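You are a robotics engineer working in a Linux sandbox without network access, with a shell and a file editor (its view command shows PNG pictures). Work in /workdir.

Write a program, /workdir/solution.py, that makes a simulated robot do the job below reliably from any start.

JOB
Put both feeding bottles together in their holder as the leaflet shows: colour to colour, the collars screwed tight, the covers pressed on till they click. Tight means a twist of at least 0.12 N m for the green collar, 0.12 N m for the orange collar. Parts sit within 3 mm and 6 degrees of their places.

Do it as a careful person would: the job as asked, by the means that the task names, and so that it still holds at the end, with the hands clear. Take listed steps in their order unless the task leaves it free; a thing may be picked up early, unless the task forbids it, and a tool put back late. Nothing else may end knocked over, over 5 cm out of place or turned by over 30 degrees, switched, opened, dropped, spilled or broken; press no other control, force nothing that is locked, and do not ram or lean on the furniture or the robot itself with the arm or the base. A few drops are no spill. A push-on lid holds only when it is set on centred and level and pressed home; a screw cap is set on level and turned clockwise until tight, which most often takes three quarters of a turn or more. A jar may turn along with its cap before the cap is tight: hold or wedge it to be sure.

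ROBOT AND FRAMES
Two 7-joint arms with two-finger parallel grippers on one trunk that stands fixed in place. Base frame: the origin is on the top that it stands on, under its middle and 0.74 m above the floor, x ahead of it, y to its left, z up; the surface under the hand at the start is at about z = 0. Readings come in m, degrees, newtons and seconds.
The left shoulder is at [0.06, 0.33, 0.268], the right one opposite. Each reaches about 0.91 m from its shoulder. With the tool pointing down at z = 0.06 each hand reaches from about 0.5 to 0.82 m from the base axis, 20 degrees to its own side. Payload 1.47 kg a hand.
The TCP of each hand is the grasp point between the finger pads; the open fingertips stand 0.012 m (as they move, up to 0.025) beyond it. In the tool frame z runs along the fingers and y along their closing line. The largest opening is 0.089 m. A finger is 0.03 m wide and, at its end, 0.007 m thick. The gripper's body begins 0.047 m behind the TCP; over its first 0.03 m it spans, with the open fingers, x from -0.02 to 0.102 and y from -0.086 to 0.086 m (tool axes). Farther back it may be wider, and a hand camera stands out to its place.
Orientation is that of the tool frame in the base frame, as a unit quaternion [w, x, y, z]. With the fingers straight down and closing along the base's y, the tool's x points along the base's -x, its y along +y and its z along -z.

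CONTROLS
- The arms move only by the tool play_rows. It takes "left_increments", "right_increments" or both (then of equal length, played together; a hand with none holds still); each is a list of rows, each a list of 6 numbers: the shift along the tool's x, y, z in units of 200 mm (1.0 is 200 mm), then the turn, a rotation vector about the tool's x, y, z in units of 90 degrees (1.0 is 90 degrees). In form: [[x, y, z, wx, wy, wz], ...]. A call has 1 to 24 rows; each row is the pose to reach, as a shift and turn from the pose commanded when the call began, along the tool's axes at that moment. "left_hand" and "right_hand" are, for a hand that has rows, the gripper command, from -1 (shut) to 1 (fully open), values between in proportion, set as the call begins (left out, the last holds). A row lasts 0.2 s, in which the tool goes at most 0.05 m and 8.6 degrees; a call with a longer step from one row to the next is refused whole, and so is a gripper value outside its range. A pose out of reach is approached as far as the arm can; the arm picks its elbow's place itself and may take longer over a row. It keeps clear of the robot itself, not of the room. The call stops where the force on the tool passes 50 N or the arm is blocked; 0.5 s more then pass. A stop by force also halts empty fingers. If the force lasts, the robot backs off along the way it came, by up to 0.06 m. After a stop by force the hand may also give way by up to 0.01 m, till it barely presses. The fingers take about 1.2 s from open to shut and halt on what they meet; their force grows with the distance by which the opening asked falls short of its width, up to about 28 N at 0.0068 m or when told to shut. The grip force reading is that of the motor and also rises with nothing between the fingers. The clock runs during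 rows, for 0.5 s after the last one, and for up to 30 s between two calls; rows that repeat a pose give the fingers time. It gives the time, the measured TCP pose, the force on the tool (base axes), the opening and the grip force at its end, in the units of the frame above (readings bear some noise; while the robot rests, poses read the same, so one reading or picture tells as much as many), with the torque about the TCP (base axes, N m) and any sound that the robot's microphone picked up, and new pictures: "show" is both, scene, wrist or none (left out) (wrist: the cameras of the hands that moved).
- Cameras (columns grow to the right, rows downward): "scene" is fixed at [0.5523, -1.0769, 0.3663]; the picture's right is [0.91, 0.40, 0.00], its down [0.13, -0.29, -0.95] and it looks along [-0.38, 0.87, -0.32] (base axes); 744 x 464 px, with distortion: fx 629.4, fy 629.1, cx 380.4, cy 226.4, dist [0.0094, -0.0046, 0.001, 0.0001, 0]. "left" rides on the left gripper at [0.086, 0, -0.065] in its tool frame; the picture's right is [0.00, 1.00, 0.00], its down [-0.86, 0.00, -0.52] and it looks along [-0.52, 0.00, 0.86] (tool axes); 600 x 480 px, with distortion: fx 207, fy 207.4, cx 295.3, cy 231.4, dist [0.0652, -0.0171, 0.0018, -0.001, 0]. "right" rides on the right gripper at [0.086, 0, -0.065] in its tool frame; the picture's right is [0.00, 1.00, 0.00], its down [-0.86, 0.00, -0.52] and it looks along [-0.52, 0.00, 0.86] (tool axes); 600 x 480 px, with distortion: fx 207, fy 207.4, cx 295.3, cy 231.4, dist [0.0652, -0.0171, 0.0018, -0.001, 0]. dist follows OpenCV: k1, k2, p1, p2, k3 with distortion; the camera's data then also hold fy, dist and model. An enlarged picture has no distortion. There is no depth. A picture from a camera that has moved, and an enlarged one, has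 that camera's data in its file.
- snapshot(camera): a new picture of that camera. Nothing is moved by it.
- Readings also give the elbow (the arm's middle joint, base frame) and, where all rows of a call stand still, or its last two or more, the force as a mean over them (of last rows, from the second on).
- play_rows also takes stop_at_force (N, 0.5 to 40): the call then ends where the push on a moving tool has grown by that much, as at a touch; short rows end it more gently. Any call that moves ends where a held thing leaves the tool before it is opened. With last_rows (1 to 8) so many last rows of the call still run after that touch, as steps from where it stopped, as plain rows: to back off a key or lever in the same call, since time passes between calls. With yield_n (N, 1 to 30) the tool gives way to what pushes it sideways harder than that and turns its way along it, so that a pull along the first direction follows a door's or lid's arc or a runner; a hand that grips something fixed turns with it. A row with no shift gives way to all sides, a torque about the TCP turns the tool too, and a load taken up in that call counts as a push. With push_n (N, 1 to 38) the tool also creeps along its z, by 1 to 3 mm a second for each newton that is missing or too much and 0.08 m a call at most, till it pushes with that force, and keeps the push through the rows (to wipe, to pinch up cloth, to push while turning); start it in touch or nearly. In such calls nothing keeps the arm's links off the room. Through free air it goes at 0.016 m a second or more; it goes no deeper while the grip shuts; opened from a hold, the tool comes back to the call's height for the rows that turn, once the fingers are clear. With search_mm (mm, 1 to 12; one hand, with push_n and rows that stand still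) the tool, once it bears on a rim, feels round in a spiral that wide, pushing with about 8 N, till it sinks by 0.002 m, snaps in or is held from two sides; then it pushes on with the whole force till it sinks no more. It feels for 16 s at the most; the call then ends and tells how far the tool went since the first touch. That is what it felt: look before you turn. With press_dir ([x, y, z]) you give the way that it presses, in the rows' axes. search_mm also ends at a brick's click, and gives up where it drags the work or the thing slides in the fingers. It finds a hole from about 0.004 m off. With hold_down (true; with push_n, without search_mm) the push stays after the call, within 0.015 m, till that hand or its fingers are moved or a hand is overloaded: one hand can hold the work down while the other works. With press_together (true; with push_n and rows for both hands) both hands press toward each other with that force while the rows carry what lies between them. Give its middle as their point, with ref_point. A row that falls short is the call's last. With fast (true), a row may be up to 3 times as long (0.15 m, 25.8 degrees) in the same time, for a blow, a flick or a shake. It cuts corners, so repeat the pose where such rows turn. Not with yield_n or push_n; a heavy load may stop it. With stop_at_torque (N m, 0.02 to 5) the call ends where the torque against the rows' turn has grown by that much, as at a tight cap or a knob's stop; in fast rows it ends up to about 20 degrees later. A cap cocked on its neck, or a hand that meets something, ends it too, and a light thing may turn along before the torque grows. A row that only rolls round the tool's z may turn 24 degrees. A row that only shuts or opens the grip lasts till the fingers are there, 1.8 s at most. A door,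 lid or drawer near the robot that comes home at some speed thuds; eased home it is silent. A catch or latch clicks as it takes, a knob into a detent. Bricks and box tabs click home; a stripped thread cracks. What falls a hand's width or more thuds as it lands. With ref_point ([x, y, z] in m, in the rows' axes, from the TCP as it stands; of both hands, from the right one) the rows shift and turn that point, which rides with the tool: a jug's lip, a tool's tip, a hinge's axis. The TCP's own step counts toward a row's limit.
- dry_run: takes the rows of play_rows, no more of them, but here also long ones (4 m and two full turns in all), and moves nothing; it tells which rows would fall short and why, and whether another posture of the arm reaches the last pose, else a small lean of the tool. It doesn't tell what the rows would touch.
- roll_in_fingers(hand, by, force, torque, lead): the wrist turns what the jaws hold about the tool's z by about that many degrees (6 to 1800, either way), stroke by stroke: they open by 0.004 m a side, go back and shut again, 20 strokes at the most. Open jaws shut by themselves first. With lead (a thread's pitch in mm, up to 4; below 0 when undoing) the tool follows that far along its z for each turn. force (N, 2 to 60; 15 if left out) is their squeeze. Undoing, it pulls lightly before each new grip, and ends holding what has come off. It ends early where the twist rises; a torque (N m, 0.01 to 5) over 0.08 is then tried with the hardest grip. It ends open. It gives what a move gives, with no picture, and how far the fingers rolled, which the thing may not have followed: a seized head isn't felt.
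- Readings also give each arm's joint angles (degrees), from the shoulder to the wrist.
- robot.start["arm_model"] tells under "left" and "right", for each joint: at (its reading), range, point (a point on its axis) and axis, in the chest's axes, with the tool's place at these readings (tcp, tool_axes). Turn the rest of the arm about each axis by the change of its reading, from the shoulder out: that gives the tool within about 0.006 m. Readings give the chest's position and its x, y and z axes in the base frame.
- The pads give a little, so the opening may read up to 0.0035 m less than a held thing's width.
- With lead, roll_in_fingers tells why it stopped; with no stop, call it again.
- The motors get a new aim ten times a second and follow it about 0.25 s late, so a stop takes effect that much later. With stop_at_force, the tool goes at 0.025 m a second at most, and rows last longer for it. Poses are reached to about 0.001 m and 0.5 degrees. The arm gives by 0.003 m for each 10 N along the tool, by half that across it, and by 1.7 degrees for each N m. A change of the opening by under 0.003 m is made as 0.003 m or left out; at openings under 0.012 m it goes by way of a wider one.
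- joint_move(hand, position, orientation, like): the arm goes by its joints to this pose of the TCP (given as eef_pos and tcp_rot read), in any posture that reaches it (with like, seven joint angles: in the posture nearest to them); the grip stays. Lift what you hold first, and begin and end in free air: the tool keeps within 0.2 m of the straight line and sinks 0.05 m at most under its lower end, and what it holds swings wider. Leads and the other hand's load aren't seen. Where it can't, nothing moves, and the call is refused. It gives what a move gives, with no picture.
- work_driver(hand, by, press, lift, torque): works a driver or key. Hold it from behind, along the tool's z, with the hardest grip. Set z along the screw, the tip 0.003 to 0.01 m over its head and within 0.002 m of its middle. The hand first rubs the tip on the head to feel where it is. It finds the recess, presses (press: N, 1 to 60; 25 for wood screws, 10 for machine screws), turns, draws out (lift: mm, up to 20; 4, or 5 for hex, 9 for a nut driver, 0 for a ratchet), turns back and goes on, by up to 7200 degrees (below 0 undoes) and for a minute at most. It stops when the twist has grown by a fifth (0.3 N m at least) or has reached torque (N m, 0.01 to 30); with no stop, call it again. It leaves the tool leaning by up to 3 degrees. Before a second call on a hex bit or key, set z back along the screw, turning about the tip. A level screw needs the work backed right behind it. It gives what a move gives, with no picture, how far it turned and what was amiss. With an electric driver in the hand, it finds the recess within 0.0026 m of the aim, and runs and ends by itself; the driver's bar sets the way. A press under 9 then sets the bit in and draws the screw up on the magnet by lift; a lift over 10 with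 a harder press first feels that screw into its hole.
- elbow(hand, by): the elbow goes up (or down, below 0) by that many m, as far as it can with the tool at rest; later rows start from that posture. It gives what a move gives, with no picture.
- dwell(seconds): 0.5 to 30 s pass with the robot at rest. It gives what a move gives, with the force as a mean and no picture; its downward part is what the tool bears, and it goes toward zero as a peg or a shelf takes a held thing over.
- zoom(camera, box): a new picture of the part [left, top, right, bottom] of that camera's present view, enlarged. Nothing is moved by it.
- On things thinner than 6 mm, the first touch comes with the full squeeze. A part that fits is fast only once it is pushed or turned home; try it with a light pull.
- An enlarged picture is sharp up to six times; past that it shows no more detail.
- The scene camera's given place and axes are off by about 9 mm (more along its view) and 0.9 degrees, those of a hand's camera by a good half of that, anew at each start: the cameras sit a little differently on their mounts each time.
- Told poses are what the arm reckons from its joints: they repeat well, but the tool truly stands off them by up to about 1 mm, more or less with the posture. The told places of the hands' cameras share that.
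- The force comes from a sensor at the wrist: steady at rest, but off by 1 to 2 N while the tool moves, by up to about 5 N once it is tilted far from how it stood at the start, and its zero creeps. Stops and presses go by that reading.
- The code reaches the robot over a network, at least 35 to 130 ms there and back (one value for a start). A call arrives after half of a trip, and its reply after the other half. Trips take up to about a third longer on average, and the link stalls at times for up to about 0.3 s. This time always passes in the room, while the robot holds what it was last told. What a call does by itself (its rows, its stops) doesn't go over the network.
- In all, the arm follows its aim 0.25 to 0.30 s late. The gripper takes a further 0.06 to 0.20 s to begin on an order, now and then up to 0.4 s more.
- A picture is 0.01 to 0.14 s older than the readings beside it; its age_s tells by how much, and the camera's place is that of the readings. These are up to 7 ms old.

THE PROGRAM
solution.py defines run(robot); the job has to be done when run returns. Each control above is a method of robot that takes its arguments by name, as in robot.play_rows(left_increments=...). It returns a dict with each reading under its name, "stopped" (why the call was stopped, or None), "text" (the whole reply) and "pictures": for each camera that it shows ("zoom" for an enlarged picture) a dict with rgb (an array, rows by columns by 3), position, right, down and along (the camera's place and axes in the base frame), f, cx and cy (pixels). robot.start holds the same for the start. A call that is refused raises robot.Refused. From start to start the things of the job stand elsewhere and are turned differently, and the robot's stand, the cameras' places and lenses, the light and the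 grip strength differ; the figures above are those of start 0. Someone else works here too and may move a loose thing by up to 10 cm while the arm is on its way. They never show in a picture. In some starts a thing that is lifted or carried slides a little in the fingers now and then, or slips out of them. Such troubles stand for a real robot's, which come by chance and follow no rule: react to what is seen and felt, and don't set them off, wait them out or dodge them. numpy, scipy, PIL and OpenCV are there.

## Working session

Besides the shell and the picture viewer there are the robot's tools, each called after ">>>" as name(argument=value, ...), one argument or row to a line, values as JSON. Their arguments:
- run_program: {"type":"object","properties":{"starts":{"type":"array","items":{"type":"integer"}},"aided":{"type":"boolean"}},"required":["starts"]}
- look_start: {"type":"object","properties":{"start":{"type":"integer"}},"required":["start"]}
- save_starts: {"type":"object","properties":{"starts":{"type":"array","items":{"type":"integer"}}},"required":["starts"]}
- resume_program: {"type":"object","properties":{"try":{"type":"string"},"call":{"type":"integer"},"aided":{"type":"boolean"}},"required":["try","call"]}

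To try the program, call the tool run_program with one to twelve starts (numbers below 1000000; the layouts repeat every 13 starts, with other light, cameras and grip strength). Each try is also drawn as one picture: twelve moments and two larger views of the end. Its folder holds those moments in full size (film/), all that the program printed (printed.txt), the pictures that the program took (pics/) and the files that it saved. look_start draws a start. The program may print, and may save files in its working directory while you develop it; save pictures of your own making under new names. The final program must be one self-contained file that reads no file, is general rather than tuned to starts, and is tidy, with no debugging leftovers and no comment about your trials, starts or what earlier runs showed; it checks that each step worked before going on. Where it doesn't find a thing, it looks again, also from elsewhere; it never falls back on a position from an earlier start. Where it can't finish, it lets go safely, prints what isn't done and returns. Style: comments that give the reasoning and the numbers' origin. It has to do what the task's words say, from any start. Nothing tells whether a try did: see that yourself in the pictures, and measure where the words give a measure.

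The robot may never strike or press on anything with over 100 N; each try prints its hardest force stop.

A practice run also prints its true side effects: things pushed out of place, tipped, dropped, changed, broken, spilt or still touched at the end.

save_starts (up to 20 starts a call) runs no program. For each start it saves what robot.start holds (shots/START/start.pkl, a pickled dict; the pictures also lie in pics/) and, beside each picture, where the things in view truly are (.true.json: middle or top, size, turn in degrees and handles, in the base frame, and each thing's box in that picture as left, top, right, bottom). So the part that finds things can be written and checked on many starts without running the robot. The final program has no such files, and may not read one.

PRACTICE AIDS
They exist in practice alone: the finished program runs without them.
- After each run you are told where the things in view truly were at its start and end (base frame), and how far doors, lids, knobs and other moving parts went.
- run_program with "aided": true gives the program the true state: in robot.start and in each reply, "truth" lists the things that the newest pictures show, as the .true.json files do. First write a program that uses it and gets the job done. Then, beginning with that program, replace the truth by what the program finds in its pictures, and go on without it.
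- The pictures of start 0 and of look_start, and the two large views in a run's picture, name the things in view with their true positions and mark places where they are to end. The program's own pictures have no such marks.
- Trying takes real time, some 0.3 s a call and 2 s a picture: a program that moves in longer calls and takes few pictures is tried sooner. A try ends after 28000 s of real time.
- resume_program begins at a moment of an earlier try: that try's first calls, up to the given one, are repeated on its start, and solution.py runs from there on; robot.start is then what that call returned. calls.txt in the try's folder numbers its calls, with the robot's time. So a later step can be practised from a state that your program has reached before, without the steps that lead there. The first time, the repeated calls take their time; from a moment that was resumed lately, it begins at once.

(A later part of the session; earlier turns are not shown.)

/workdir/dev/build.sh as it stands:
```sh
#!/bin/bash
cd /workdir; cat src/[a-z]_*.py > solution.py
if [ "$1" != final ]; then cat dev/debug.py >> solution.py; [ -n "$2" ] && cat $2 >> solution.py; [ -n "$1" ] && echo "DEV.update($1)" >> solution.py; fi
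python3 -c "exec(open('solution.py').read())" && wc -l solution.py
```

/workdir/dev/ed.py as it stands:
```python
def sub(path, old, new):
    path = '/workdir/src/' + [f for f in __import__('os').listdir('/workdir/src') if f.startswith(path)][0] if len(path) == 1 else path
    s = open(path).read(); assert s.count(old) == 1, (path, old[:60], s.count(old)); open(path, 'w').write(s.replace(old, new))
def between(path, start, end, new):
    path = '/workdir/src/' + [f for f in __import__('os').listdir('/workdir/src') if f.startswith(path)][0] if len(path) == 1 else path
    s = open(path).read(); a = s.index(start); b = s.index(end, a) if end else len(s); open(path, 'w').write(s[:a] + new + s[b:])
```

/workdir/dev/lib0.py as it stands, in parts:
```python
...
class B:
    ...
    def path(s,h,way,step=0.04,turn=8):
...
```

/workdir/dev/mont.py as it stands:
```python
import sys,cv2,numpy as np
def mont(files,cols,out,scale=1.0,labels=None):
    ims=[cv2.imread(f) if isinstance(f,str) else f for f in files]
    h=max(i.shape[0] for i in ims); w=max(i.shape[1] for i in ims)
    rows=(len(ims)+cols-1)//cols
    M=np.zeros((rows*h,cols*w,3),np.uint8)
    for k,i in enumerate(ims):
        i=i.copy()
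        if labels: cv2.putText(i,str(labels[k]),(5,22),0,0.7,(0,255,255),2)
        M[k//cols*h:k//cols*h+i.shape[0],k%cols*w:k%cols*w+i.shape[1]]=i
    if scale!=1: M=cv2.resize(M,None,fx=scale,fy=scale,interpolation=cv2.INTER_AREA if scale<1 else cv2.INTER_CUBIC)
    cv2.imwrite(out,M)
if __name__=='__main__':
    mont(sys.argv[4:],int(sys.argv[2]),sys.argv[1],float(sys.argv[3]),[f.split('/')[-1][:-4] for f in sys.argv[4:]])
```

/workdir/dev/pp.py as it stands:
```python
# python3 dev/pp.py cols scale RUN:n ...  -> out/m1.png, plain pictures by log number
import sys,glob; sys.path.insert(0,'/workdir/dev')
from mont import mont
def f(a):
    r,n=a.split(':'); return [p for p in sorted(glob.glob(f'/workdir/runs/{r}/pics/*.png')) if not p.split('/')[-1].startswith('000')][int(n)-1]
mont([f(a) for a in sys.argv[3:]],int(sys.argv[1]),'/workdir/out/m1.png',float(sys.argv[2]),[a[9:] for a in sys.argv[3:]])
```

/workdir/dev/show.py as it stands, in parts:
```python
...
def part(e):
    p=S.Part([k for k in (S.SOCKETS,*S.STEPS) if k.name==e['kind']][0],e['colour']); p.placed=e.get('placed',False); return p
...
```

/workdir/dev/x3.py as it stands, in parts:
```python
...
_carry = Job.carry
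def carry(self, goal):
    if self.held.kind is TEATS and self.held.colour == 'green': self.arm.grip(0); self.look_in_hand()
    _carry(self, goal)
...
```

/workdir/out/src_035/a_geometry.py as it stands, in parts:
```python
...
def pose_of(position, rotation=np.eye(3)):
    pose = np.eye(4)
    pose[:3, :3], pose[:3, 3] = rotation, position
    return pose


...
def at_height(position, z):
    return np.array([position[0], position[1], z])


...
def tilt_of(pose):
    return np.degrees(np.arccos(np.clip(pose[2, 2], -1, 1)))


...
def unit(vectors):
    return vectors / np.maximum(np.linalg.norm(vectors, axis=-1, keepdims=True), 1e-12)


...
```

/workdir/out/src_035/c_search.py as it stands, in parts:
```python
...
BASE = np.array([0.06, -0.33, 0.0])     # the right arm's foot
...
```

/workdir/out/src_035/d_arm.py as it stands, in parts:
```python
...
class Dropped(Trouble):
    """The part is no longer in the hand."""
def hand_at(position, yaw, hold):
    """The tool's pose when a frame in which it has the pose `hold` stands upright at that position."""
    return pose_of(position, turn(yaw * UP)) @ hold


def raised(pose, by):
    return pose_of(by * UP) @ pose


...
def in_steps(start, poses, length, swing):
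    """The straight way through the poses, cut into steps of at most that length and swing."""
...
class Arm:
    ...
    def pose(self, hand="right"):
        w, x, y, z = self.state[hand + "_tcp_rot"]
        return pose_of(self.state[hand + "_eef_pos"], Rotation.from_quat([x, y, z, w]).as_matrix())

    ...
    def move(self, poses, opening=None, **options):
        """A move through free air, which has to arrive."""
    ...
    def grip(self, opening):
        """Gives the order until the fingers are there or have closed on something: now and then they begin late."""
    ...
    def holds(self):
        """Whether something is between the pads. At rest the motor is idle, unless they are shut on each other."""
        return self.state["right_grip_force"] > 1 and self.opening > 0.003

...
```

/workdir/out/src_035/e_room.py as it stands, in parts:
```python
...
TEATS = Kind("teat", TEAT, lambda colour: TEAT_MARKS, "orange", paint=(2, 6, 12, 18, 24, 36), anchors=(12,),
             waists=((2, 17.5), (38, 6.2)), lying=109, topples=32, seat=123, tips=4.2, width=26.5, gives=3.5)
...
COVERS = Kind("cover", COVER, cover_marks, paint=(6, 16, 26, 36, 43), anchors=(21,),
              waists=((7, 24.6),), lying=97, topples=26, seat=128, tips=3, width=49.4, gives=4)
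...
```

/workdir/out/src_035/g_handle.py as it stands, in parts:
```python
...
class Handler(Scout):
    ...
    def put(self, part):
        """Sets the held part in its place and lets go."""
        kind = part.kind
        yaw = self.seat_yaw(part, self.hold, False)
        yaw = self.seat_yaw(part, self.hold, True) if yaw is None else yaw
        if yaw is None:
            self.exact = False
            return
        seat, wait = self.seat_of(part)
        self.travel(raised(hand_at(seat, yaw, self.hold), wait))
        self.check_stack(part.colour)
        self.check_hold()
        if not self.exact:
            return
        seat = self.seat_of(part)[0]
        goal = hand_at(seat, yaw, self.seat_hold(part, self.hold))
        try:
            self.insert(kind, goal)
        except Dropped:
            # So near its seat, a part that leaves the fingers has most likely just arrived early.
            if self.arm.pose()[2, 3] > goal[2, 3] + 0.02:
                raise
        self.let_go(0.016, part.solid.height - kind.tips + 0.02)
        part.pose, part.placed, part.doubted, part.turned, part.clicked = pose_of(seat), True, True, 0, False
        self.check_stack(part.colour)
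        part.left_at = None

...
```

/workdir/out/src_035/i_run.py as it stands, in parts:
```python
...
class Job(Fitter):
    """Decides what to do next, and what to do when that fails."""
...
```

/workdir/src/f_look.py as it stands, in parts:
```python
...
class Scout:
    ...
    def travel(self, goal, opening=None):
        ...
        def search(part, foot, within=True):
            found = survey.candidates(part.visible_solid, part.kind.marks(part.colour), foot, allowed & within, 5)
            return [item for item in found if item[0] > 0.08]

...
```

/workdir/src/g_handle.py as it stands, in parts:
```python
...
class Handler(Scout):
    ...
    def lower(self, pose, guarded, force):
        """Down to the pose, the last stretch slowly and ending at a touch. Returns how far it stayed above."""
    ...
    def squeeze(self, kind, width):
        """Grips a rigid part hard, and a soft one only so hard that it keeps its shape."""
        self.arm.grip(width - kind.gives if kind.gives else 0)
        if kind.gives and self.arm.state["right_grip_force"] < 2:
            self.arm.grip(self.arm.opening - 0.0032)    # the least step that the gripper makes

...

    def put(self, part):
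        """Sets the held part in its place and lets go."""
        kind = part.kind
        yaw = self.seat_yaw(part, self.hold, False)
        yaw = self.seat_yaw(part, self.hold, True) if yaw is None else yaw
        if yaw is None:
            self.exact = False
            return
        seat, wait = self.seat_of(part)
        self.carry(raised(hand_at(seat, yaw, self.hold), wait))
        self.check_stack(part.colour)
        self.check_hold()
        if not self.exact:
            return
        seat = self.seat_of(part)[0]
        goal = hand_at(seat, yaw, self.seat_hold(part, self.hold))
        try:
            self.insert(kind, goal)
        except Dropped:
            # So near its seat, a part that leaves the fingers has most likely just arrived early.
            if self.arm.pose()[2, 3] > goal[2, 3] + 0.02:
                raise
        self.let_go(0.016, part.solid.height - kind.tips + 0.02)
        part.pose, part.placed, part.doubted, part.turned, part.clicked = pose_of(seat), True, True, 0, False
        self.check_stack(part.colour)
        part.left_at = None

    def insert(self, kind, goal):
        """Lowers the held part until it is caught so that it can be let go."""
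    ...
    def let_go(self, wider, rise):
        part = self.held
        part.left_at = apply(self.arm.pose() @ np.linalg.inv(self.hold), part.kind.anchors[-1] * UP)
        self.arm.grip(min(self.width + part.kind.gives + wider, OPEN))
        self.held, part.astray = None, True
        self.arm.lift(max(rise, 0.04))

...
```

```bash
cd /workdir; python3 - <<'E'
import glob,re
from collections import Counter,defaultdict
sl=defaultdict(list); n=Counter()
for f in sorted(glob.glob('runs/0[23][0-9]_*/log.txt')):
    if not 24<=int(f.split('/')[1][:3])<35: continue
    L=open(f).read().split('\n'); cur=None; prev=None
    for i,l in enumerate(L):
        m=re.match(r'(put|set_down|pick_standing|pick_fallen) ?(.*) #',l)
        if m:
            k=[w for w in ('vent','teat','collar','cover','bottle') if w in m.group(2)]; prev=cur; cur=(m.group(1),k[0])
        m=re.search(r'hold pic\d+ slide=(-?[\d.]+) s=([\d.]+) free=(\[.*?\]) (\[.*?\]) s=([\d.]+)',l)
        if m and prev and prev[0]=='pick_standing':
            n[cur[1]]+=1
            if abs(float(m.group(1)))>1.4: sl[cur[1]].append((f.split('/')[1][:3]+'/'+f.split('/')[1][9:],float(m.group(1)),float(m.group(2)),float(m.group(5))))
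for k in n: print(k,n[k],sl[k])
E
grep -B3 -A2 " DROP at" runs/035_start80/log.txt runs/035_start86/log.txt | sed -E 's/^[^ ]* *//; s/tw=[^ ]* ln=[^ ]* //; s/ T=[^ ]*//; s/ e=[0-9]*//' | tr -s ' ' | cut -c1-150
```

```text
bottle 92 [('026/50', 4.0, 0.65, 0.65), ('027/58', 10.5, 0.31, 0.36), ('029/71', 3.3, 0.58, 0.61), ('030/71', 13.2, 0.32, 0.34), ('030/72', 3.8, 0.54, 0.58)]
vent 67 [('029/70', 1.5, 0.65, 0.65), ('030/68', 2.5, 0.62, 0.66)]
teat 75 []
collar 70 [('029/68', -2.0, 0.26, 0.68)]
cover 61 [('026/50', 7.2, 0.58, 0.6)]
measure green cover pic86 moved=[-0.2 0.4] score=0.59 
#332 t=447.9 [1, 0.02] p=[209.7 8.4 26.4] F=[-0.1, -0.7, 0.8] w=46.0 g=9.9 
green cover #333
#335 t=449.1 DROP at p=[209.1 8. 69.8] w=45.2 heard=None
TROUBLE the part slipped out of the fingers
#336 t=451.1 [] p=[209.2 8.1 69.8] F=[0.3, -0.6, 0.0] w=45.2 g=0.1 

measure orange cover pic73 moved=[-0.1 0.3] score=0.71 
#297 t=393.0 [1, 0.02] p=[ 421.2 -554.5 26.4] F=[-0.5, 0.0, 0.3] w=45.9 g=8.4 
orange cover #298
#300 t=394.4 DROP at p=[ 420. -553.7 107. ] w=45.2 heard=None
TROUBLE the part slipped out of the fingers
#301 t=396.5 [] p=[ 420. -553.8 107. ] F=[-0.3, 0.5, 0.1] w=45.2 g=0.1 
```

```bash
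cd /workdir; python3 - <<'E'
import sys; sys.path.insert(0,'dev')
from ed import *
between('g','    def carry(self, goal):','    def put(self, part):','')
sub('g','self.carry(raised(hand_at(seat, yaw, self.hold), wait))','self.travel(raised(hand_at(seat, yaw, self.hold), wait))')
E
cat > dev/x4.py <<'E'
# light against hard grip on the soft parts
X = dict(n=0, res=[], lost=Counter())
def due(self, colours):
    if X['n'] >= 56: return None
    kind = (COVERS, TEATS)[X['n'] // 14 % 2]
    if self.held: return self.held
    parts = [self.room.parts[kind, c] for c in ('orange', 'green')]
    parts = [p for p in parts if X['lost'][p] < 8]
    if not parts: X['n'] += 14; return due(self, colours)
    return next((p for p in parts if p.pose is not None and tilt_of(p.pose) == 0), parts[0])
Job.due = due
def exp(self, part):
    if not (self.held is part and self.exact):
        X['lost'][part] += 1; return
    X['lost'][part] = 0
    start, kind, first = self.arm.pose(), part.kind, True
    out = unit(at_height(start[:3, 3] - BASE, 0))
    while True:
        hard = X['n'] % 2; X['n'] += 1
        if hard: self.arm.grip(0)
        elif not first: self.squeeze(kind, kind.width)
        first = False
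        if not self.arm.holds(): raise Dropped('TEST not held')
        X['res'].append([kind.name, hard, 'drop'])
        up = raised(start, 0.14)
        self.arm.move(in_steps(start, [up], 0.025, 8) + [pose_of(0.06 * out) @ up, pose_of(-0.06 * out) @ up, up, raised(start, 0.02)])
        short = self.lower(start, 0.02, 4)
        X['res'][-1][2] = 'slid' if short > 0.002 else 'ok' if self.arm.holds() else 'gone'
        if X['n'] % 14 == 0 or X['res'][-1][2] != 'ok':
            self.let_go(0.02, 0.1); return True
        self.arm.grip(kind.width + 0.012)
_run2 = run
def run(robot):
    _run2(robot); print(sorted(Counter(map(tuple, X['res'])).items()), [i for i, r in enumerate(X['res']) if r[2] != 'ok'])
E
dev/build.sh "troubles=14, clock=750, hook=exp" dev/x4.py
```

```text
2141 solution.py
```

>>> run_program(
  starts=[79,68,46,77,80,86],
  aided=true,
)

```text
start 79: the program ran to its end; ended at 446 s after 294 calls; force stops 0; side effects: none; picture: runs/038_start79/film.png
truly, at the start (base frame, m): bottle holder middle [0.248, -0.311, 0.017], turned -31.0 degrees; green feeding bottle middle [0.279, -0.12, 0.056], turned -61.0 degrees; vent tube middle [0.372, -0.203, 0.059], turned -57.0 degrees; teat middle [0.111, -0.173, 0.021], turned -55.0 degrees; orange feeding bottle middle [0.437, -0.434, 0.056], turned -44.0 degrees; vent tube middle [0.411, -0.261, 0.059], turned -57.0 degrees; teat middle [0.247, -0.487, 0.021], turned -78.0 degrees; green collar middle [0.017, -0.119, 0.011], turned 68.0 degrees; green teat cover middle [0.173, -0.112, 0.023], turned 51.0 degrees; orange collar middle [0.355, -0.527, 0.011], turned 43.0 degrees; orange teat cover middle [0.533, -0.492, 0.023], turned 82.0 degrees; feeding bottle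 leaflet middle [0.458, -0.049, 0.133], turned -47.0 degrees; drying stand middle [0.391, -0.232, 0.022], turned -57.0 degrees
truly, at the end (base frame, m): bottle holder middle [0.248, -0.311, 0.017], turned -31.0 degrees; green feeding bottle middle [0.279, -0.12, 0.056], turned -61.0 degrees; vent tube middle [0.372, -0.203, 0.059], turned -57.0 degrees; teat middle [0.111, -0.173, 0.021], turned -55.0 degrees; orange feeding bottle middle [0.437, -0.434, 0.056], turned -44.0 degrees; vent tube middle [0.411, -0.261, 0.059], turned -57.0 degrees; teat middle [0.247, -0.487, 0.021], turned -78.0 degrees; green collar middle [0.017, -0.119, 0.011], turned 68.0 degrees; green teat cover middle [0.173, -0.112, 0.023], turned 51.0 degrees; orange collar middle [0.355, -0.527, 0.011], turned 43.0 degrees; orange teat cover middle [0.533, -0.492, 0.023], turned 82.0 degrees; feeding bottle leaflet middle [0.458, -0.049, 0.133], turned -47.0 degrees; drying stand middle [0.391, -0.232, 0.022], turned -57.0 degrees; tea set leaflet middle [0.257, 0.54, 0.133], turned 135.0 degrees
EXC Stop('troubles')
calls 294 pics 103 cpu 96s 366MB twists [] troubles: ['EXC "solution.py", line 1374, in seat_yaw\n    retu', 'EXC "solution.py", line 1374, in seat_yaw\n    retu', 'EXC "solution.py", line 1374, in seat_yaw\n    retu', 'EXC "solution.py", line 1374, in seat_yaw\n    retu', 'EXC "solution.py", line 1374, in seat_yaw\n    retu', 'EXC "solution.py", line 1374, in seat_yaw\n    retu', 'EXC "solution.py", line 1374, in seat_yaw\n    retu', 'EXC "solution.py", line 1374, in seat_yaw\n    retu']
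[] []

start 68: the program ran to its end; ended at 428 s after 294 calls; force stops 0; side effects: none; picture: runs/038_start68/film.png
truly, at the start (base frame, m): bottle holder middle [0.221, -0.289, 0.017], turned -42.0 degrees; green feeding bottle middle [0.283, -0.13, 0.056], turned -53.0 degrees; vent tube middle [0.338, -0.194, 0.059], turned -56.0 degrees; teat middle [0.141, -0.13, 0.021], turned -14.0 degrees; orange feeding bottle middle [0.463, -0.355, 0.056], turned -83.0 degrees; vent tube middle [0.377, -0.252, 0.059], turned -56.0 degrees; teat middle [0.292, -0.52, 0.021], turned -25.0 degrees; green teat cover middle [0.163, -0.049, 0.023], turned 46.0 degrees; orange collar middle [0.387, -0.59, 0.011], turned 32.0 degrees; orange teat cover middle [0.477, -0.511, 0.023], turned 69.0 degrees; feeding bottle leaflet middle [0.54, -0.14, 0.133], turned -51.0 degrees; drying stand middle [0.358, -0.223, 0.022], turned -56.0 degrees
truly, at the end (base frame, m): bottle holder middle [0.221, -0.289, 0.017], turned -42.0 degrees; green feeding bottle middle [0.283, -0.13, 0.056], turned -53.0 degrees; vent tube middle [0.338, -0.194, 0.059], turned -56.0 degrees; teat middle [0.141, -0.13, 0.021], turned -14.0 degrees; orange feeding bottle middle [0.463, -0.355, 0.056], turned -83.0 degrees; vent tube middle [0.377, -0.252, 0.059], turned -56.0 degrees; teat middle [0.292, -0.52, 0.021], turned -25.0 degrees; green collar middle [0.016, -0.169, 0.011], turned 26.0 degrees; green teat cover middle [0.163, -0.049, 0.023], turned 46.0 degrees; orange collar middle [0.387, -0.59, 0.011], turned 32.0 degrees; orange teat cover middle [0.477, -0.511, 0.023], turned 69.0 degrees; drying stand middle [0.358, -0.223, 0.022], turned -56.0 degrees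; tea set leaflet middle [0.257, 0.54, 0.133], turned 135.0 degrees; feeding bottle leaflet middle [0.54, -0.14, 0.133], turned -51.0 degrees
EXC Stop('troubles')
calls 294 pics 103 cpu 84s 366MB twists [] troubles: ['EXC "solution.py", line 1374, in seat_yaw\n    retu', 'EXC "solution.py", line 1374, in seat_yaw\n    retu', 'EXC "solution.py", line 1374, in seat_yaw\n    retu', 'EXC "solution.py", line 1374, in seat_yaw\n    retu', 'EXC "solution.py", line 1374, in seat_yaw\n    retu', 'EXC "solution.py", line 1374, in seat_yaw\n    retu', 'EXC "solution.py", line 1374, in seat_yaw\n    retu', 'EXC "solution.py", line 1374, in seat_yaw\n    retu']
[] []

start 46: the program ran to its end; ended at 431 s after 294 calls; force stops 0; side effects: none; picture: runs/038_start46/film.png
truly, at the start (base frame, m): bottle holder middle [0.217, -0.294, 0.017], turned -34.0 degrees; green feeding bottle middle [0.19, -0.08, 0.056], turned -60.0 degrees; vent tube middle [0.324, -0.225, 0.059], turned -32.0 degrees; teat middle [0.111, -0.152, 0.021], turned -20.0 degrees; orange feeding bottle middle [0.399, -0.371, 0.056], turned -65.0 degrees; vent tube middle [0.384, -0.262, 0.059], turned -32.0 degrees; teat middle [0.37, -0.442, 0.021], turned -56.0 degrees; green collar middle [0.034, -0.118, 0.011], turned 45.0 degrees; green teat cover middle [0.127, -0.009, 0.023], turned 21.0 degrees; orange collar middle [0.337, -0.563, 0.011], turned 63.0 degrees; orange teat cover middle [0.489, -0.555, 0.023], turned 18.0 degrees; feeding bottle leaflet middle [0.537, -0.149, 0.133], turned -56.0 degrees; drying stand middle [0.354, -0.243, 0.022], turned -32.0 degrees
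truly, at the end (base frame, m): bottle holder middle [0.217, -0.294, 0.017], turned -34.0 degrees; green feeding bottle middle [0.19, -0.08, 0.056], turned -60.0 degrees; vent tube middle [0.324, -0.225, 0.059], turned -32.0 degrees; teat middle [0.111, -0.152, 0.021], turned -20.0 degrees; orange feeding bottle middle [0.399, -0.371, 0.056], turned -65.0 degrees; vent tube middle [0.384, -0.262, 0.059], turned -32.0 degrees; teat middle [0.37, -0.442, 0.021], turned -56.0 degrees; green collar middle [0.034, -0.118, 0.011], turned 45.0 degrees; green teat cover middle [0.127, -0.009, 0.023], turned 21.0 degrees; orange collar middle [0.337, -0.563, 0.011], turned 63.0 degrees; orange teat cover middle [0.489, -0.555, 0.023], turned 18.0 degrees; drying stand middle [0.354, -0.243, 0.022], turned -32.0 degrees; tea set leaflet middle [0.257, 0.54, 0.133], turned 135.0 degrees; olive whirl middle [-0.201, 0.205, 0.015], turned 165.0 degrees; pesto whirl middle [-0.262, 0.144, 0.015], turned 25.0 degrees
EXC Stop('troubles')
calls 294 pics 103 cpu 83s 365MB twists [] troubles: ['EXC "solution.py", line 1374, in seat_yaw\n    retu', 'EXC "solution.py", line 1374, in seat_yaw\n    retu', 'EXC "solution.py", line 1374, in seat_yaw\n    retu', 'EXC "solution.py", line 1374, in seat_yaw\n    retu', 'EXC "solution.py", line 1374, in seat_yaw\n    retu', 'EXC "solution.py", line 1374, in seat_yaw\n    retu', 'EXC "solution.py", line 1374, in seat_yaw\n    retu', 'EXC "solution.py", line 1374, in seat_yaw\n    retu']
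[] []

start 77: the program ran to its end; ended at 435 s after 294 calls; force stops 0; side effects: none; picture: runs/038_start77/film.png
truly, at the start (base frame, m): bottle holder middle [0.322, -0.421, 0.017], turned -74.0 degrees; green feeding bottle middle [0.336, -0.163, 0.056], turned -49.0 degrees; vent tube middle [0.463, -0.276, 0.059], turned -70.0 degrees; teat middle [0.359, -0.248, 0.021], turned -46.0 degrees; orange feeding bottle middle [0.506, -0.481, 0.056], turned -17.0 degrees; vent tube middle [0.487, -0.342, 0.059], turned -70.0 degrees; teat middle [0.427, -0.536, 0.021], turned -82.0 degrees; green teat cover middle [0.17, -0.254, 0.023], turned 16.0 degrees; orange collar middle [0.463, -0.623, 0.011], turned 53.0 degrees; orange teat cover middle [0.576, -0.548, 0.023], turned 60.0 degrees; feeding bottle leaflet middle [0.593, -0.161, 0.133], turned -39.0 degrees; drying stand middle [0.475, -0.309, 0.022], turned -70.0 degrees
truly, at the end (base frame, m): bottle holder middle [0.322, -0.421, 0.017], turned -74.0 degrees; green feeding bottle middle [0.336, -0.163, 0.056], turned -49.0 degrees; vent tube middle [0.463, -0.276, 0.059], turned -70.0 degrees; teat middle [0.359, -0.248, 0.021], turned -46.0 degrees; orange feeding bottle middle [0.506, -0.481, 0.056], turned -17.0 degrees; vent tube middle [0.487, -0.342, 0.059], turned -70.0 degrees; teat middle [0.427, -0.536, 0.021], turned -82.0 degrees; green collar middle [0.041, -0.22, 0.011], turned 41.0 degrees; green teat cover middle [0.17, -0.254, 0.023], turned 16.0 degrees; orange collar middle [0.463, -0.623, 0.011], turned 53.0 degrees; orange teat cover middle [0.576, -0.548, 0.023], turned 60.0 degrees; drying stand middle [0.475, -0.309, 0.022], turned -70.0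 degrees; tea set leaflet middle [0.328, 0.469, 0.133], turned 135.0 degrees; feeding bottle leaflet middle [0.593, -0.161, 0.133], turned -39.0 degrees
EXC Stop('troubles')
calls 294 pics 103 cpu 102s 367MB twists [] troubles: ['EXC "solution.py", line 1374, in seat_yaw\n    retu', 'EXC "solution.py", line 1374, in seat_yaw\n    retu', 'EXC "solution.py", line 1374, in seat_yaw\n    retu', 'EXC "solution.py", line 1374, in seat_yaw\n    retu', 'EXC "solution.py", line 1374, in seat_yaw\n    retu', 'EXC "solution.py", line 1374, in seat_yaw\n    retu', 'EXC "solution.py", line 1374, in seat_yaw\n    retu', 'EXC "solution.py", line 1374, in seat_yaw\n    retu']
[] []

start 80: the program ran to its end; ended at 416 s after 294 calls; force stops 0; side effects: none; picture: runs/038_start80/film.png
truly, at the start (base frame, m): bottle holder middle [0.258, -0.348, 0.017], turned -66.0 degrees; green feeding bottle middle [0.164, -0.096, 0.056], turned -63.0 degrees; vent tube middle [0.35, -0.165, 0.059], turned -71.0 degrees; teat middle [0.058, -0.212, 0.021], turned -17.0 degrees; orange feeding bottle middle [0.452, -0.284, 0.056], turned -60.0 degrees; vent tube middle [0.372, -0.231, 0.059], turned -71.0 degrees; teat middle [0.388, -0.451, 0.021], turned -78.0 degrees; green teat cover middle [0.209, 0.01, 0.023], turned 16.0 degrees; orange collar middle [0.4, -0.542, 0.011], turned 17.0 degrees; orange teat cover middle [0.522, -0.476, 0.023], turned 74.0 degrees; feeding bottle leaflet middle [0.461, -0.027, 0.133], turned -46.0 degrees; drying stand middle [0.361, -0.198, 0.022], turned -71.0 degrees
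truly, at the end (base frame, m): bottle holder middle [0.258, -0.348, 0.017], turned -66.0 degrees; green feeding bottle middle [0.164, -0.096, 0.056], turned -63.0 degrees; vent tube middle [0.35, -0.165, 0.059], turned -71.0 degrees; teat middle [0.058, -0.212, 0.021], turned -17.0 degrees; orange feeding bottle middle [0.452, -0.284, 0.056], turned -60.0 degrees; vent tube middle [0.372, -0.231, 0.059], turned -71.0 degrees; teat middle [0.388, -0.451, 0.021], turned -78.0 degrees; green collar middle [-0.048, -0.206, 0.011], turned 54.0 degrees; green teat cover middle [0.209, 0.01, 0.023], turned 16.0 degrees; orange collar middle [0.4, -0.542, 0.011], turned 17.0 degrees; orange teat cover middle [0.522, -0.476, 0.023], turned 74.0 degrees; feeding bottle leaflet middle [0.461, -0.027, 0.133], turned -46.0 degrees; drying stand middle [0.361, -0.198, 0.022], turned -71.0 degrees; tea set leaflet middle [0.257, 0.54, 0.133], turned 135.0 degrees
EXC Stop('troubles')
calls 294 pics 103 cpu 83s 366MB twists [] troubles: ['EXC "solution.py", line 1374, in seat_yaw\n    retu', 'EXC "solution.py", line 1374, in seat_yaw\n    retu', 'EXC "solution.py", line 1374, in seat_yaw\n    retu', 'EXC "solution.py", line 1374, in seat_yaw\n    retu', 'EXC "solution.py", line 1374, in seat_yaw\n    retu', 'EXC "solution.py", line 1374, in seat_yaw\n    retu', 'EXC "solution.py", line 1374, in seat_yaw\n    retu', 'EXC "solution.py", line 1374, in seat_yaw\n    retu']
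[] []

start 86: the program ran to its end; ended at 423 s after 294 calls; force stops 0; side effects: none; picture: runs/038_start86/film.png
truly, at the start (base frame, m): bottle holder middle [0.271, -0.319, 0.017], turned -42.0 degrees; green feeding bottle middle [0.24, -0.064, 0.056], turned -25.0 degrees; vent tube middle [0.285, -0.153, 0.059], turned -47.0 degrees; teat middle [0.138, -0.167, 0.021], turned -81.0 degrees; orange feeding bottle middle [0.461, -0.387, 0.056], turned -60.0 degrees; vent tube middle [0.332, -0.204, 0.059], turned -47.0 degrees; teat middle [0.216, -0.473, 0.021], turned -28.0 degrees; green collar middle [0.028, -0.152, 0.011], turned 60.0 degrees; green teat cover middle [0.191, 0.021, 0.023], turned 72.0 degrees; orange collar middle [0.258, -0.534, 0.011], turned 50.0 degrees; orange teat cover middle [0.42, -0.555, 0.023], turned 38.0 degrees; feeding bottle leaflet middle [0.555, -0.156, 0.133], turned -39.0 degrees; drying stand middle [0.309, -0.178, 0.022], turned -47.0 degrees
truly, at the end (base frame, m): bottle holder middle [0.271, -0.319, 0.017], turned -42.0 degrees; green feeding bottle middle [0.24, -0.064, 0.056], turned -25.0 degrees; vent tube middle [0.285, -0.153, 0.059], turned -47.0 degrees; teat middle [0.138, -0.167, 0.021], turned -81.0 degrees; orange feeding bottle middle [0.461, -0.387, 0.056], turned -60.0 degrees; vent tube middle [0.332, -0.204, 0.059], turned -47.0 degrees; teat middle [0.216, -0.473, 0.021], turned -28.0 degrees; green collar middle [0.028, -0.152, 0.011], turned 60.0 degrees; green teat cover middle [0.191, 0.021, 0.023], turned 72.0 degrees; orange collar middle [0.258, -0.534, 0.011], turned 50.0 degrees; orange teat cover middle [0.42, -0.555, 0.023], turned 38.0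 degrees; drying stand middle [0.309, -0.178, 0.022], turned -47.0 degrees; tea set leaflet middle [0.257, 0.54, 0.133], turned 135.0 degrees; feeding bottle leaflet middle [0.555, -0.156, 0.133], turned -39.0 degrees
EXC Stop('troubles')
calls 294 pics 103 cpu 85s 367MB twists [] troubles: ['EXC "solution.py", line 1374, in seat_yaw\n    retu', 'EXC "solution.py", line 1374, in seat_yaw\n    retu', 'EXC "solution.py", line 1374, in seat_yaw\n    retu', 'EXC "solution.py", line 1374, in seat_yaw\n    retu', 'EXC "solution.py", line 1374, in seat_yaw\n    retu', 'EXC "solution.py", line 1374, in seat_yaw\n    retu', 'EXC "solution.py", line 1374, in seat_yaw\n    retu', 'EXC "solution.py", line 1374, in seat_yaw\n    retu']
[] []
```

```bash
cd /workdir; cat >> dev/x4.py <<'E'
Job.seat_yaw = lambda self, part, hold, cramped: 0
Job.is_seated = lambda self, part: False
E
dev/build.sh "troubles=10, clock=750, hook=exp" dev/x4.py
```

```text
2143 solution.py
```

>>> run_program(
  starts=[79,68,46,77,80],
  aided=true,
)

```text
start 79: the program ran to its end; ended at 791 s after 441 calls; force stops 0; side effects: wj teat orange is still touched; picture: runs/039_start79/film.png
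truly, at the start (base frame, m): bottle holder middle [0.248, -0.311, 0.017], turned -31.0 degrees; green feeding bottle middle [0.279, -0.12, 0.056], turned -61.0 degrees; vent tube middle [0.372, -0.203, 0.059], turned -57.0 degrees; teat middle [0.111, -0.173, 0.021], turned -55.0 degrees; orange feeding bottle middle [0.437, -0.434, 0.056], turned -44.0 degrees; vent tube middle [0.411, -0.261, 0.059], turned -57.0 degrees; teat middle [0.247, -0.487, 0.021], turned -78.0 degrees; green collar middle [0.017, -0.119, 0.011], turned 68.0 degrees; green teat cover middle [0.173, -0.112, 0.023], turned 51.0 degrees; orange collar middle [0.355, -0.527, 0.011], turned 43.0 degrees; orange teat cover middle [0.533, -0.492, 0.023], turned 82.0 degrees; feeding bottle leaflet middle [0.458, -0.049, 0.133], turned -47.0 degrees; drying stand middle [0.391, -0.232, 0.022], turned -57.0 degrees
truly, at the end (base frame, m): bottle holder middle [0.248, -0.311, 0.017], turned -31.0 degrees; green feeding bottle middle [0.279, -0.12, 0.056], turned -61.0 degrees; vent tube middle [0.377, -0.209, 0.059], turned -56.0 degrees; teat middle [0.434, -0.236, 0.016], turned -64.0 degrees; orange feeding bottle middle [0.437, -0.434, 0.056], turned -44.0 degrees; vent tube middle [0.416, -0.267, 0.059], turned -56.0 degrees; teat middle [0.503, -0.427, 0.01], turned 141.0 degrees; green collar middle [0.017, -0.119, 0.011], turned 68.0 degrees; green teat cover middle [0.174, -0.113, 0.023], turned 63.0 degrees; orange collar middle [0.355, -0.527, 0.011], turned 43.0 degrees; orange teat cover middle [0.535, -0.491, 0.023], turned 71.0 degrees; drying stand middle [0.397, -0.238, 0.022], turned -56.0 degrees; feeding bottle leaflet middle [0.458, -0.049, 0.133], turned -47.0 degrees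; tea set leaflet middle [0.257, 0.54, 0.133], turned 135.0 degrees
EXC Stop('clock')
calls 441 pics 79 cpu 83s 366MB twists [] troubles: ['part slipped out fingers', 'part slipped out fingers', 'part slipped out fingers']
[(('cover', 0, 'ok'), 13), (('cover', 0, 'slid'), 1), (('cover', 1, 'ok'), 14), (('teat', 0, 'drop'), 3), (('teat', 0, 'ok'), 7), (('teat', 1, 'ok'), 11)] [22, 31, 41, 48]

start 68: the program ran to its end; ended at 778 s after 470 calls; force stops 0; side effects: none; picture: runs/039_start68/film.png
truly, at the start (base frame, m): bottle holder middle [0.221, -0.289, 0.017], turned -42.0 degrees; green feeding bottle middle [0.283, -0.13, 0.056], turned -53.0 degrees; vent tube middle [0.338, -0.194, 0.059], turned -56.0 degrees; teat middle [0.141, -0.13, 0.021], turned -14.0 degrees; orange feeding bottle middle [0.463, -0.355, 0.056], turned -83.0 degrees; vent tube middle [0.377, -0.252, 0.059], turned -56.0 degrees; teat middle [0.292, -0.52, 0.021], turned -25.0 degrees; green teat cover middle [0.163, -0.049, 0.023], turned 46.0 degrees; orange collar middle [0.387, -0.59, 0.011], turned 32.0 degrees; orange teat cover middle [0.477, -0.511, 0.023], turned 69.0 degrees; feeding bottle leaflet middle [0.54, -0.14, 0.133], turned -51.0 degrees; drying stand middle [0.358, -0.223, 0.022], turned -56.0 degrees
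truly, at the end (base frame, m): bottle holder middle [0.221, -0.289, 0.017], turned -42.0 degrees; green feeding bottle middle [0.283, -0.13, 0.056], turned -53.0 degrees; vent tube middle [0.338, -0.194, 0.059], turned -56.0 degrees; teat middle [0.142, -0.129, 0.021], turned -7.0 degrees; orange feeding bottle middle [0.463, -0.355, 0.056], turned -83.0 degrees; vent tube middle [0.377, -0.252, 0.059], turned -56.0 degrees; teat middle [0.292, -0.521, 0.021], turned -24.0 degrees; green collar middle [0.016, -0.169, 0.011], turned 26.0 degrees; green teat cover middle [0.163, -0.05, 0.023], turned 55.0 degrees; orange collar middle [0.387, -0.59, 0.011], turned 32.0 degrees; orange teat cover middle [0.53, -0.504, 0.023], turned 25.0 degrees; drying stand middle [0.358, -0.223, 0.022], turned -56.0 degrees; feeding bottle leaflet middle [0.54, -0.14, 0.133], turned -51.0 degrees; tea set leaflet middle [0.257, 0.54, 0.133], turned 135.0 degrees
EXC Stop('clock')
calls 470 pics 92 cpu 67s 428MB twists [] troubles: ['part slipped out fingers', 'part slipped out fingers', 'part slipped out fingers']
[(('cover', 0, 'drop'), 2), (('cover', 0, 'ok'), 11), (('cover', 0, 'slid'), 1), (('cover', 1, 'ok'), 13), (('cover', 1, 'slid'), 1), (('teat', 0, 'drop'), 1), (('teat', 0, 'ok'), 6), (('teat', 0, 'slid'), 4), (('teat', 1, 'ok'), 10)] [0, 8, 16, 20, 33, 36, 42, 44, 48]

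start 46: the program ran to its end; ended at 759 s after 432 calls; force stops 0; side effects: wj hood orange is still touched; picture: runs/039_start46/film.png
truly, at the start (base frame, m): bottle holder middle [0.217, -0.294, 0.017], turned -34.0 degrees; green feeding bottle middle [0.19, -0.08, 0.056], turned -60.0 degrees; vent tube middle [0.324, -0.225, 0.059], turned -32.0 degrees; teat middle [0.111, -0.152, 0.021], turned -20.0 degrees; orange feeding bottle middle [0.399, -0.371, 0.056], turned -65.0 degrees; vent tube middle [0.384, -0.262, 0.059], turned -32.0 degrees; teat middle [0.37, -0.442, 0.021], turned -56.0 degrees; green collar middle [0.034, -0.118, 0.011], turned 45.0 degrees; green teat cover middle [0.127, -0.009, 0.023], turned 21.0 degrees; orange collar middle [0.337, -0.563, 0.011], turned 63.0 degrees; orange teat cover middle [0.489, -0.555, 0.023], turned 18.0 degrees; feeding bottle leaflet middle [0.537, -0.149, 0.133], turned -56.0 degrees; drying stand middle [0.354, -0.243, 0.022], turned -32.0 degrees
truly, at the end (base frame, m): bottle holder middle [0.217, -0.294, 0.017], turned -34.0 degrees; green feeding bottle middle [0.19, -0.08, 0.056], turned -60.0 degrees; vent tube middle [0.324, -0.225, 0.059], turned -32.0 degrees; teat middle [0.064, -0.2, 0.01], turned -139.0 degrees; orange feeding bottle middle [0.4, -0.372, 0.056], turned -65.0 degrees; vent tube middle [0.384, -0.262, 0.059], turned -30.0 degrees; teat middle [0.369, -0.441, 0.021], turned -49.0 degrees; green collar middle [0.034, -0.118, 0.011], turned 45.0 degrees; green teat cover middle [0.128, -0.012, 0.023], turned 32.0 degrees; orange collar middle [0.337, -0.563, 0.011], turned 63.0 degrees; orange teat cover middle [0.285, -0.444, 0.022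], turned 123.0 degrees; drying stand middle [0.354, -0.243, 0.022], turned -32.0 degrees; feeding bottle leaflet middle [0.537, -0.149, 0.133], turned -56.0 degrees; tea set leaflet middle [0.257, 0.54, 0.133], turned 135.0 degrees
EXC Stop('clock')
calls 432 pics 85 cpu 88s 367MB twists [] troubles: ['part slipped out fingers', 'part slipped out fingers', 'arm did not arrive (out reach)', 'part slipped out fingers']
[(('cover', 0, 'drop'), 2), (('cover', 0, 'ok'), 9), (('cover', 1, 'ok'), 12), (('teat', 0, 'drop'), 1), (('teat', 0, 'ok'), 5), (('teat', 0, 'slid'), 1), (('teat', 1, 'ok'), 7)] [0, 19, 23, 35]

start 77: the program ran to its end; ended at 754 s after 461 calls; force stops 0; side effects: none; picture: runs/039_start77/film.png
truly, at the start (base frame, m): bottle holder middle [0.322, -0.421, 0.017], turned -74.0 degrees; green feeding bottle middle [0.336, -0.163, 0.056], turned -49.0 degrees; vent tube middle [0.463, -0.276, 0.059], turned -70.0 degrees; teat middle [0.359, -0.248, 0.021], turned -46.0 degrees; orange feeding bottle middle [0.506, -0.481, 0.056], turned -17.0 degrees; vent tube middle [0.487, -0.342, 0.059], turned -70.0 degrees; teat middle [0.427, -0.536, 0.021], turned -82.0 degrees; green teat cover middle [0.17, -0.254, 0.023], turned 16.0 degrees; orange collar middle [0.463, -0.623, 0.011], turned 53.0 degrees; orange teat cover middle [0.576, -0.548, 0.023], turned 60.0 degrees; feeding bottle leaflet middle [0.593, -0.161, 0.133], turned -39.0 degrees; drying stand middle [0.475, -0.309, 0.022], turned -70.0 degrees
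truly, at the end (base frame, m): bottle holder middle [0.322, -0.421, 0.017], turned -74.0 degrees; green feeding bottle middle [0.336, -0.163, 0.056], turned -49.0 degrees; vent tube middle [0.463, -0.276, 0.059], turned -70.0 degrees; teat middle [0.359, -0.25, 0.021], turned -44.0 degrees; orange feeding bottle middle [0.506, -0.481, 0.056], turned -17.0 degrees; vent tube middle [0.487, -0.342, 0.059], turned -70.0 degrees; teat middle [0.427, -0.534, 0.021], turned -89.0 degrees; green collar middle [0.041, -0.22, 0.011], turned 41.0 degrees; green teat cover middle [0.32, -0.264, 0.022], turned 93.0 degrees; orange collar middle [0.463, -0.623, 0.011], turned 53.0 degrees; orange teat cover middle [0.577, -0.548, 0.023], turned 52.0 degrees; drying stand middle [0.475, -0.309, 0.022], turned -70.0 degrees; feeding bottle leaflet middle [0.593, -0.161, 0.133], turned -39.0 degrees; tea set leaflet middle [0.328, 0.469, 0.133], turned 135.0 degrees
EXC Stop('clock')
calls 461 pics 87 cpu 53s 367MB twists [] troubles: ['part slipped out fingers', 'arm did not arrive (out reach)', 'part slipped out fingers', 'part slipped out fingers', 'fingers met something at teat orange bottle', 'fingers met something at teat orange bottle', 'fingers met something at teat orange bottle']
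[(('cover', 0, 'drop'), 1), (('cover', 0, 'ok'), 12), (('cover', 1, 'ok'), 14), (('teat', 0, 'drop'), 3), (('teat', 0, 'ok'), 10), (('teat', 1, 'ok'), 12)] [20, 28, 45, 51]

start 80: the program ran to its end; ended at 754 s after 440 calls; force stops 0; side effects: none; picture: runs/039_start80/film.png
truly, at the start (base frame, m): bottle holder middle [0.258, -0.348, 0.017], turned -66.0 degrees; green feeding bottle middle [0.164, -0.096, 0.056], turned -63.0 degrees; vent tube middle [0.35, -0.165, 0.059], turned -71.0 degrees; teat middle [0.058, -0.212, 0.021], turned -17.0 degrees; orange feeding bottle middle [0.452, -0.284, 0.056], turned -60.0 degrees; vent tube middle [0.372, -0.231, 0.059], turned -71.0 degrees; teat middle [0.388, -0.451, 0.021], turned -78.0 degrees; green teat cover middle [0.209, 0.01, 0.023], turned 16.0 degrees; orange collar middle [0.4, -0.542, 0.011], turned 17.0 degrees; orange teat cover middle [0.522, -0.476, 0.023], turned 74.0 degrees; feeding bottle leaflet middle [0.461, -0.027, 0.133], turned -46.0 degrees; drying stand middle [0.361, -0.198, 0.022], turned -71.0 degrees
truly, at the end (base frame, m): bottle holder middle [0.258, -0.348, 0.017], turned -66.0 degrees; green feeding bottle middle [0.164, -0.096, 0.056], turned -63.0 degrees; vent tube middle [0.35, -0.165, 0.059], turned -71.0 degrees; teat middle [0.377, -0.304, 0.01], turned 36.0 degrees; orange feeding bottle middle [0.452, -0.284, 0.056], turned -60.0 degrees; vent tube middle [0.372, -0.232, 0.059], turned -69.0 degrees; teat middle [0.479, -0.42, 0.021], turned -57.0 degrees; green collar middle [-0.048, -0.206, 0.011], turned 54.0 degrees; green teat cover middle [0.21, 0.009, 0.023], turned 14.0 degrees; orange collar middle [0.4, -0.542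, 0.011], turned 17.0 degrees; orange teat cover middle [0.522, -0.483, 0.023], turned 86.0 degrees; tea set leaflet middle [0.257, 0.54, 0.133], turned 135.0 degrees
Not done: green bottle, orange bottle, vent tube of the green bottle, vent tube of the orange bottle, teat of the green bottle, teat of the orange bottle, green collar, orange collar, green cover, orange cover.
calls 440 pics 69 cpu 57s 365MB twists [] troubles: ['part slipped out fingers', 'arm did not arrive (out reach)', 'part slipped out fingers', 'part slipped out fingers']
[(('cover', 0, 'ok'), 13), (('cover', 0, 'slid'), 1), (('cover', 1, 'ok'), 13), (('cover', 1, 'slid'), 1), (('teat', 0, 'drop'), 3), (('teat', 0, 'ok'), 11), (('teat', 1, 'drop'), 1), (('teat', 1, 'ok'), 13)] [8, 14, 15, 29, 50, 54]
```

```bash
cd /workdir; grep -h -B3 "did not arrive" runs/039_start*/log.txt | cut -c1-170 | head -12; grep -h "\[1, -1.0\]" runs/039_start79/log.txt | sed -E 's/.* w=//' | awk '{print $1}' | sort -n | uniq -c | tr '\n' ' '; ls runs/037_start86/pics | grep png | head -14 | tr '\n' ' '; python3 dev/pp.py 3 0.7 037_start86:8 037_start86:9 037_start86:10
```

```text
pick_fallen orange cover #266
    #267 t=466.5 [12, 0.4] p=[ 472.6 -543.3  134.4] tw=-0 ln=47.7 F=[-1.3, 1.3, -1.5] T=-0.08 w=62.0 g=0.1 e=562  
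    #268 t=467.3 [3] p=[ 472.8 -543.2  134.5] tw=-1 ln=47.8 F=[-1.5, 1.3, -1.4] T=-0.07 w=62.0 g=0.0 e=562 ['right hand out of reach, approached as far as the arm can: ro
  TROUBLE the arm did not arrive (out of reach)
--
    #193 t=335.2 DROP at p=[ 171.4 -251.3   30.4] w=46.7 heard=None
    #194 t=336.0 [1, 0.02] p=[ 171.4 -251.3   30.4] tw=1 ln=19.6 F=[0.1, -0.5, -0.4] T=-0.04 w=46.4 g=4.0 e=546  
    #196 t=338.9 [16] p=[ 142.3 -271.6  169.9] tw=1 ln=19.4 F=[1.0, -0.1, -1.3] T=-0.03 w=46.4 g=4.2 e=431 ["right hand out of reach, approached as far as the arm can: ro
  TROUBLE the arm did not arrive (out of reach)
--
    #134 t=220.3 [1, -0.48] p=[  57.5 -209.6   32.8] tw=0 ln=25.9 F=[0.2, 0.1, 0.3] T=-0.01 w=23.6 g=3.2 e=548  
    #136 t=222.1 [1, -1.0] p=[  57.5 -209.5   32.7] tw=0 ln=25.9 F=[0.1, 0.0, 0.2] T=0.0 w=18.0 g=25.3 e=548  
      6 18.0       2 18.5       3 18.7       1 41.5       2 42.0       1 42.5       1 42.7       9 43.2 152_zoom.png 156_right.png 159_right.png 161_right.png 163_right.png 165_right.png 170_zoom.png 173_zoom.png 175_zoom.png 178_zoom.png 189_right.png 191_right.png 194_right.png 196_right.png 
```

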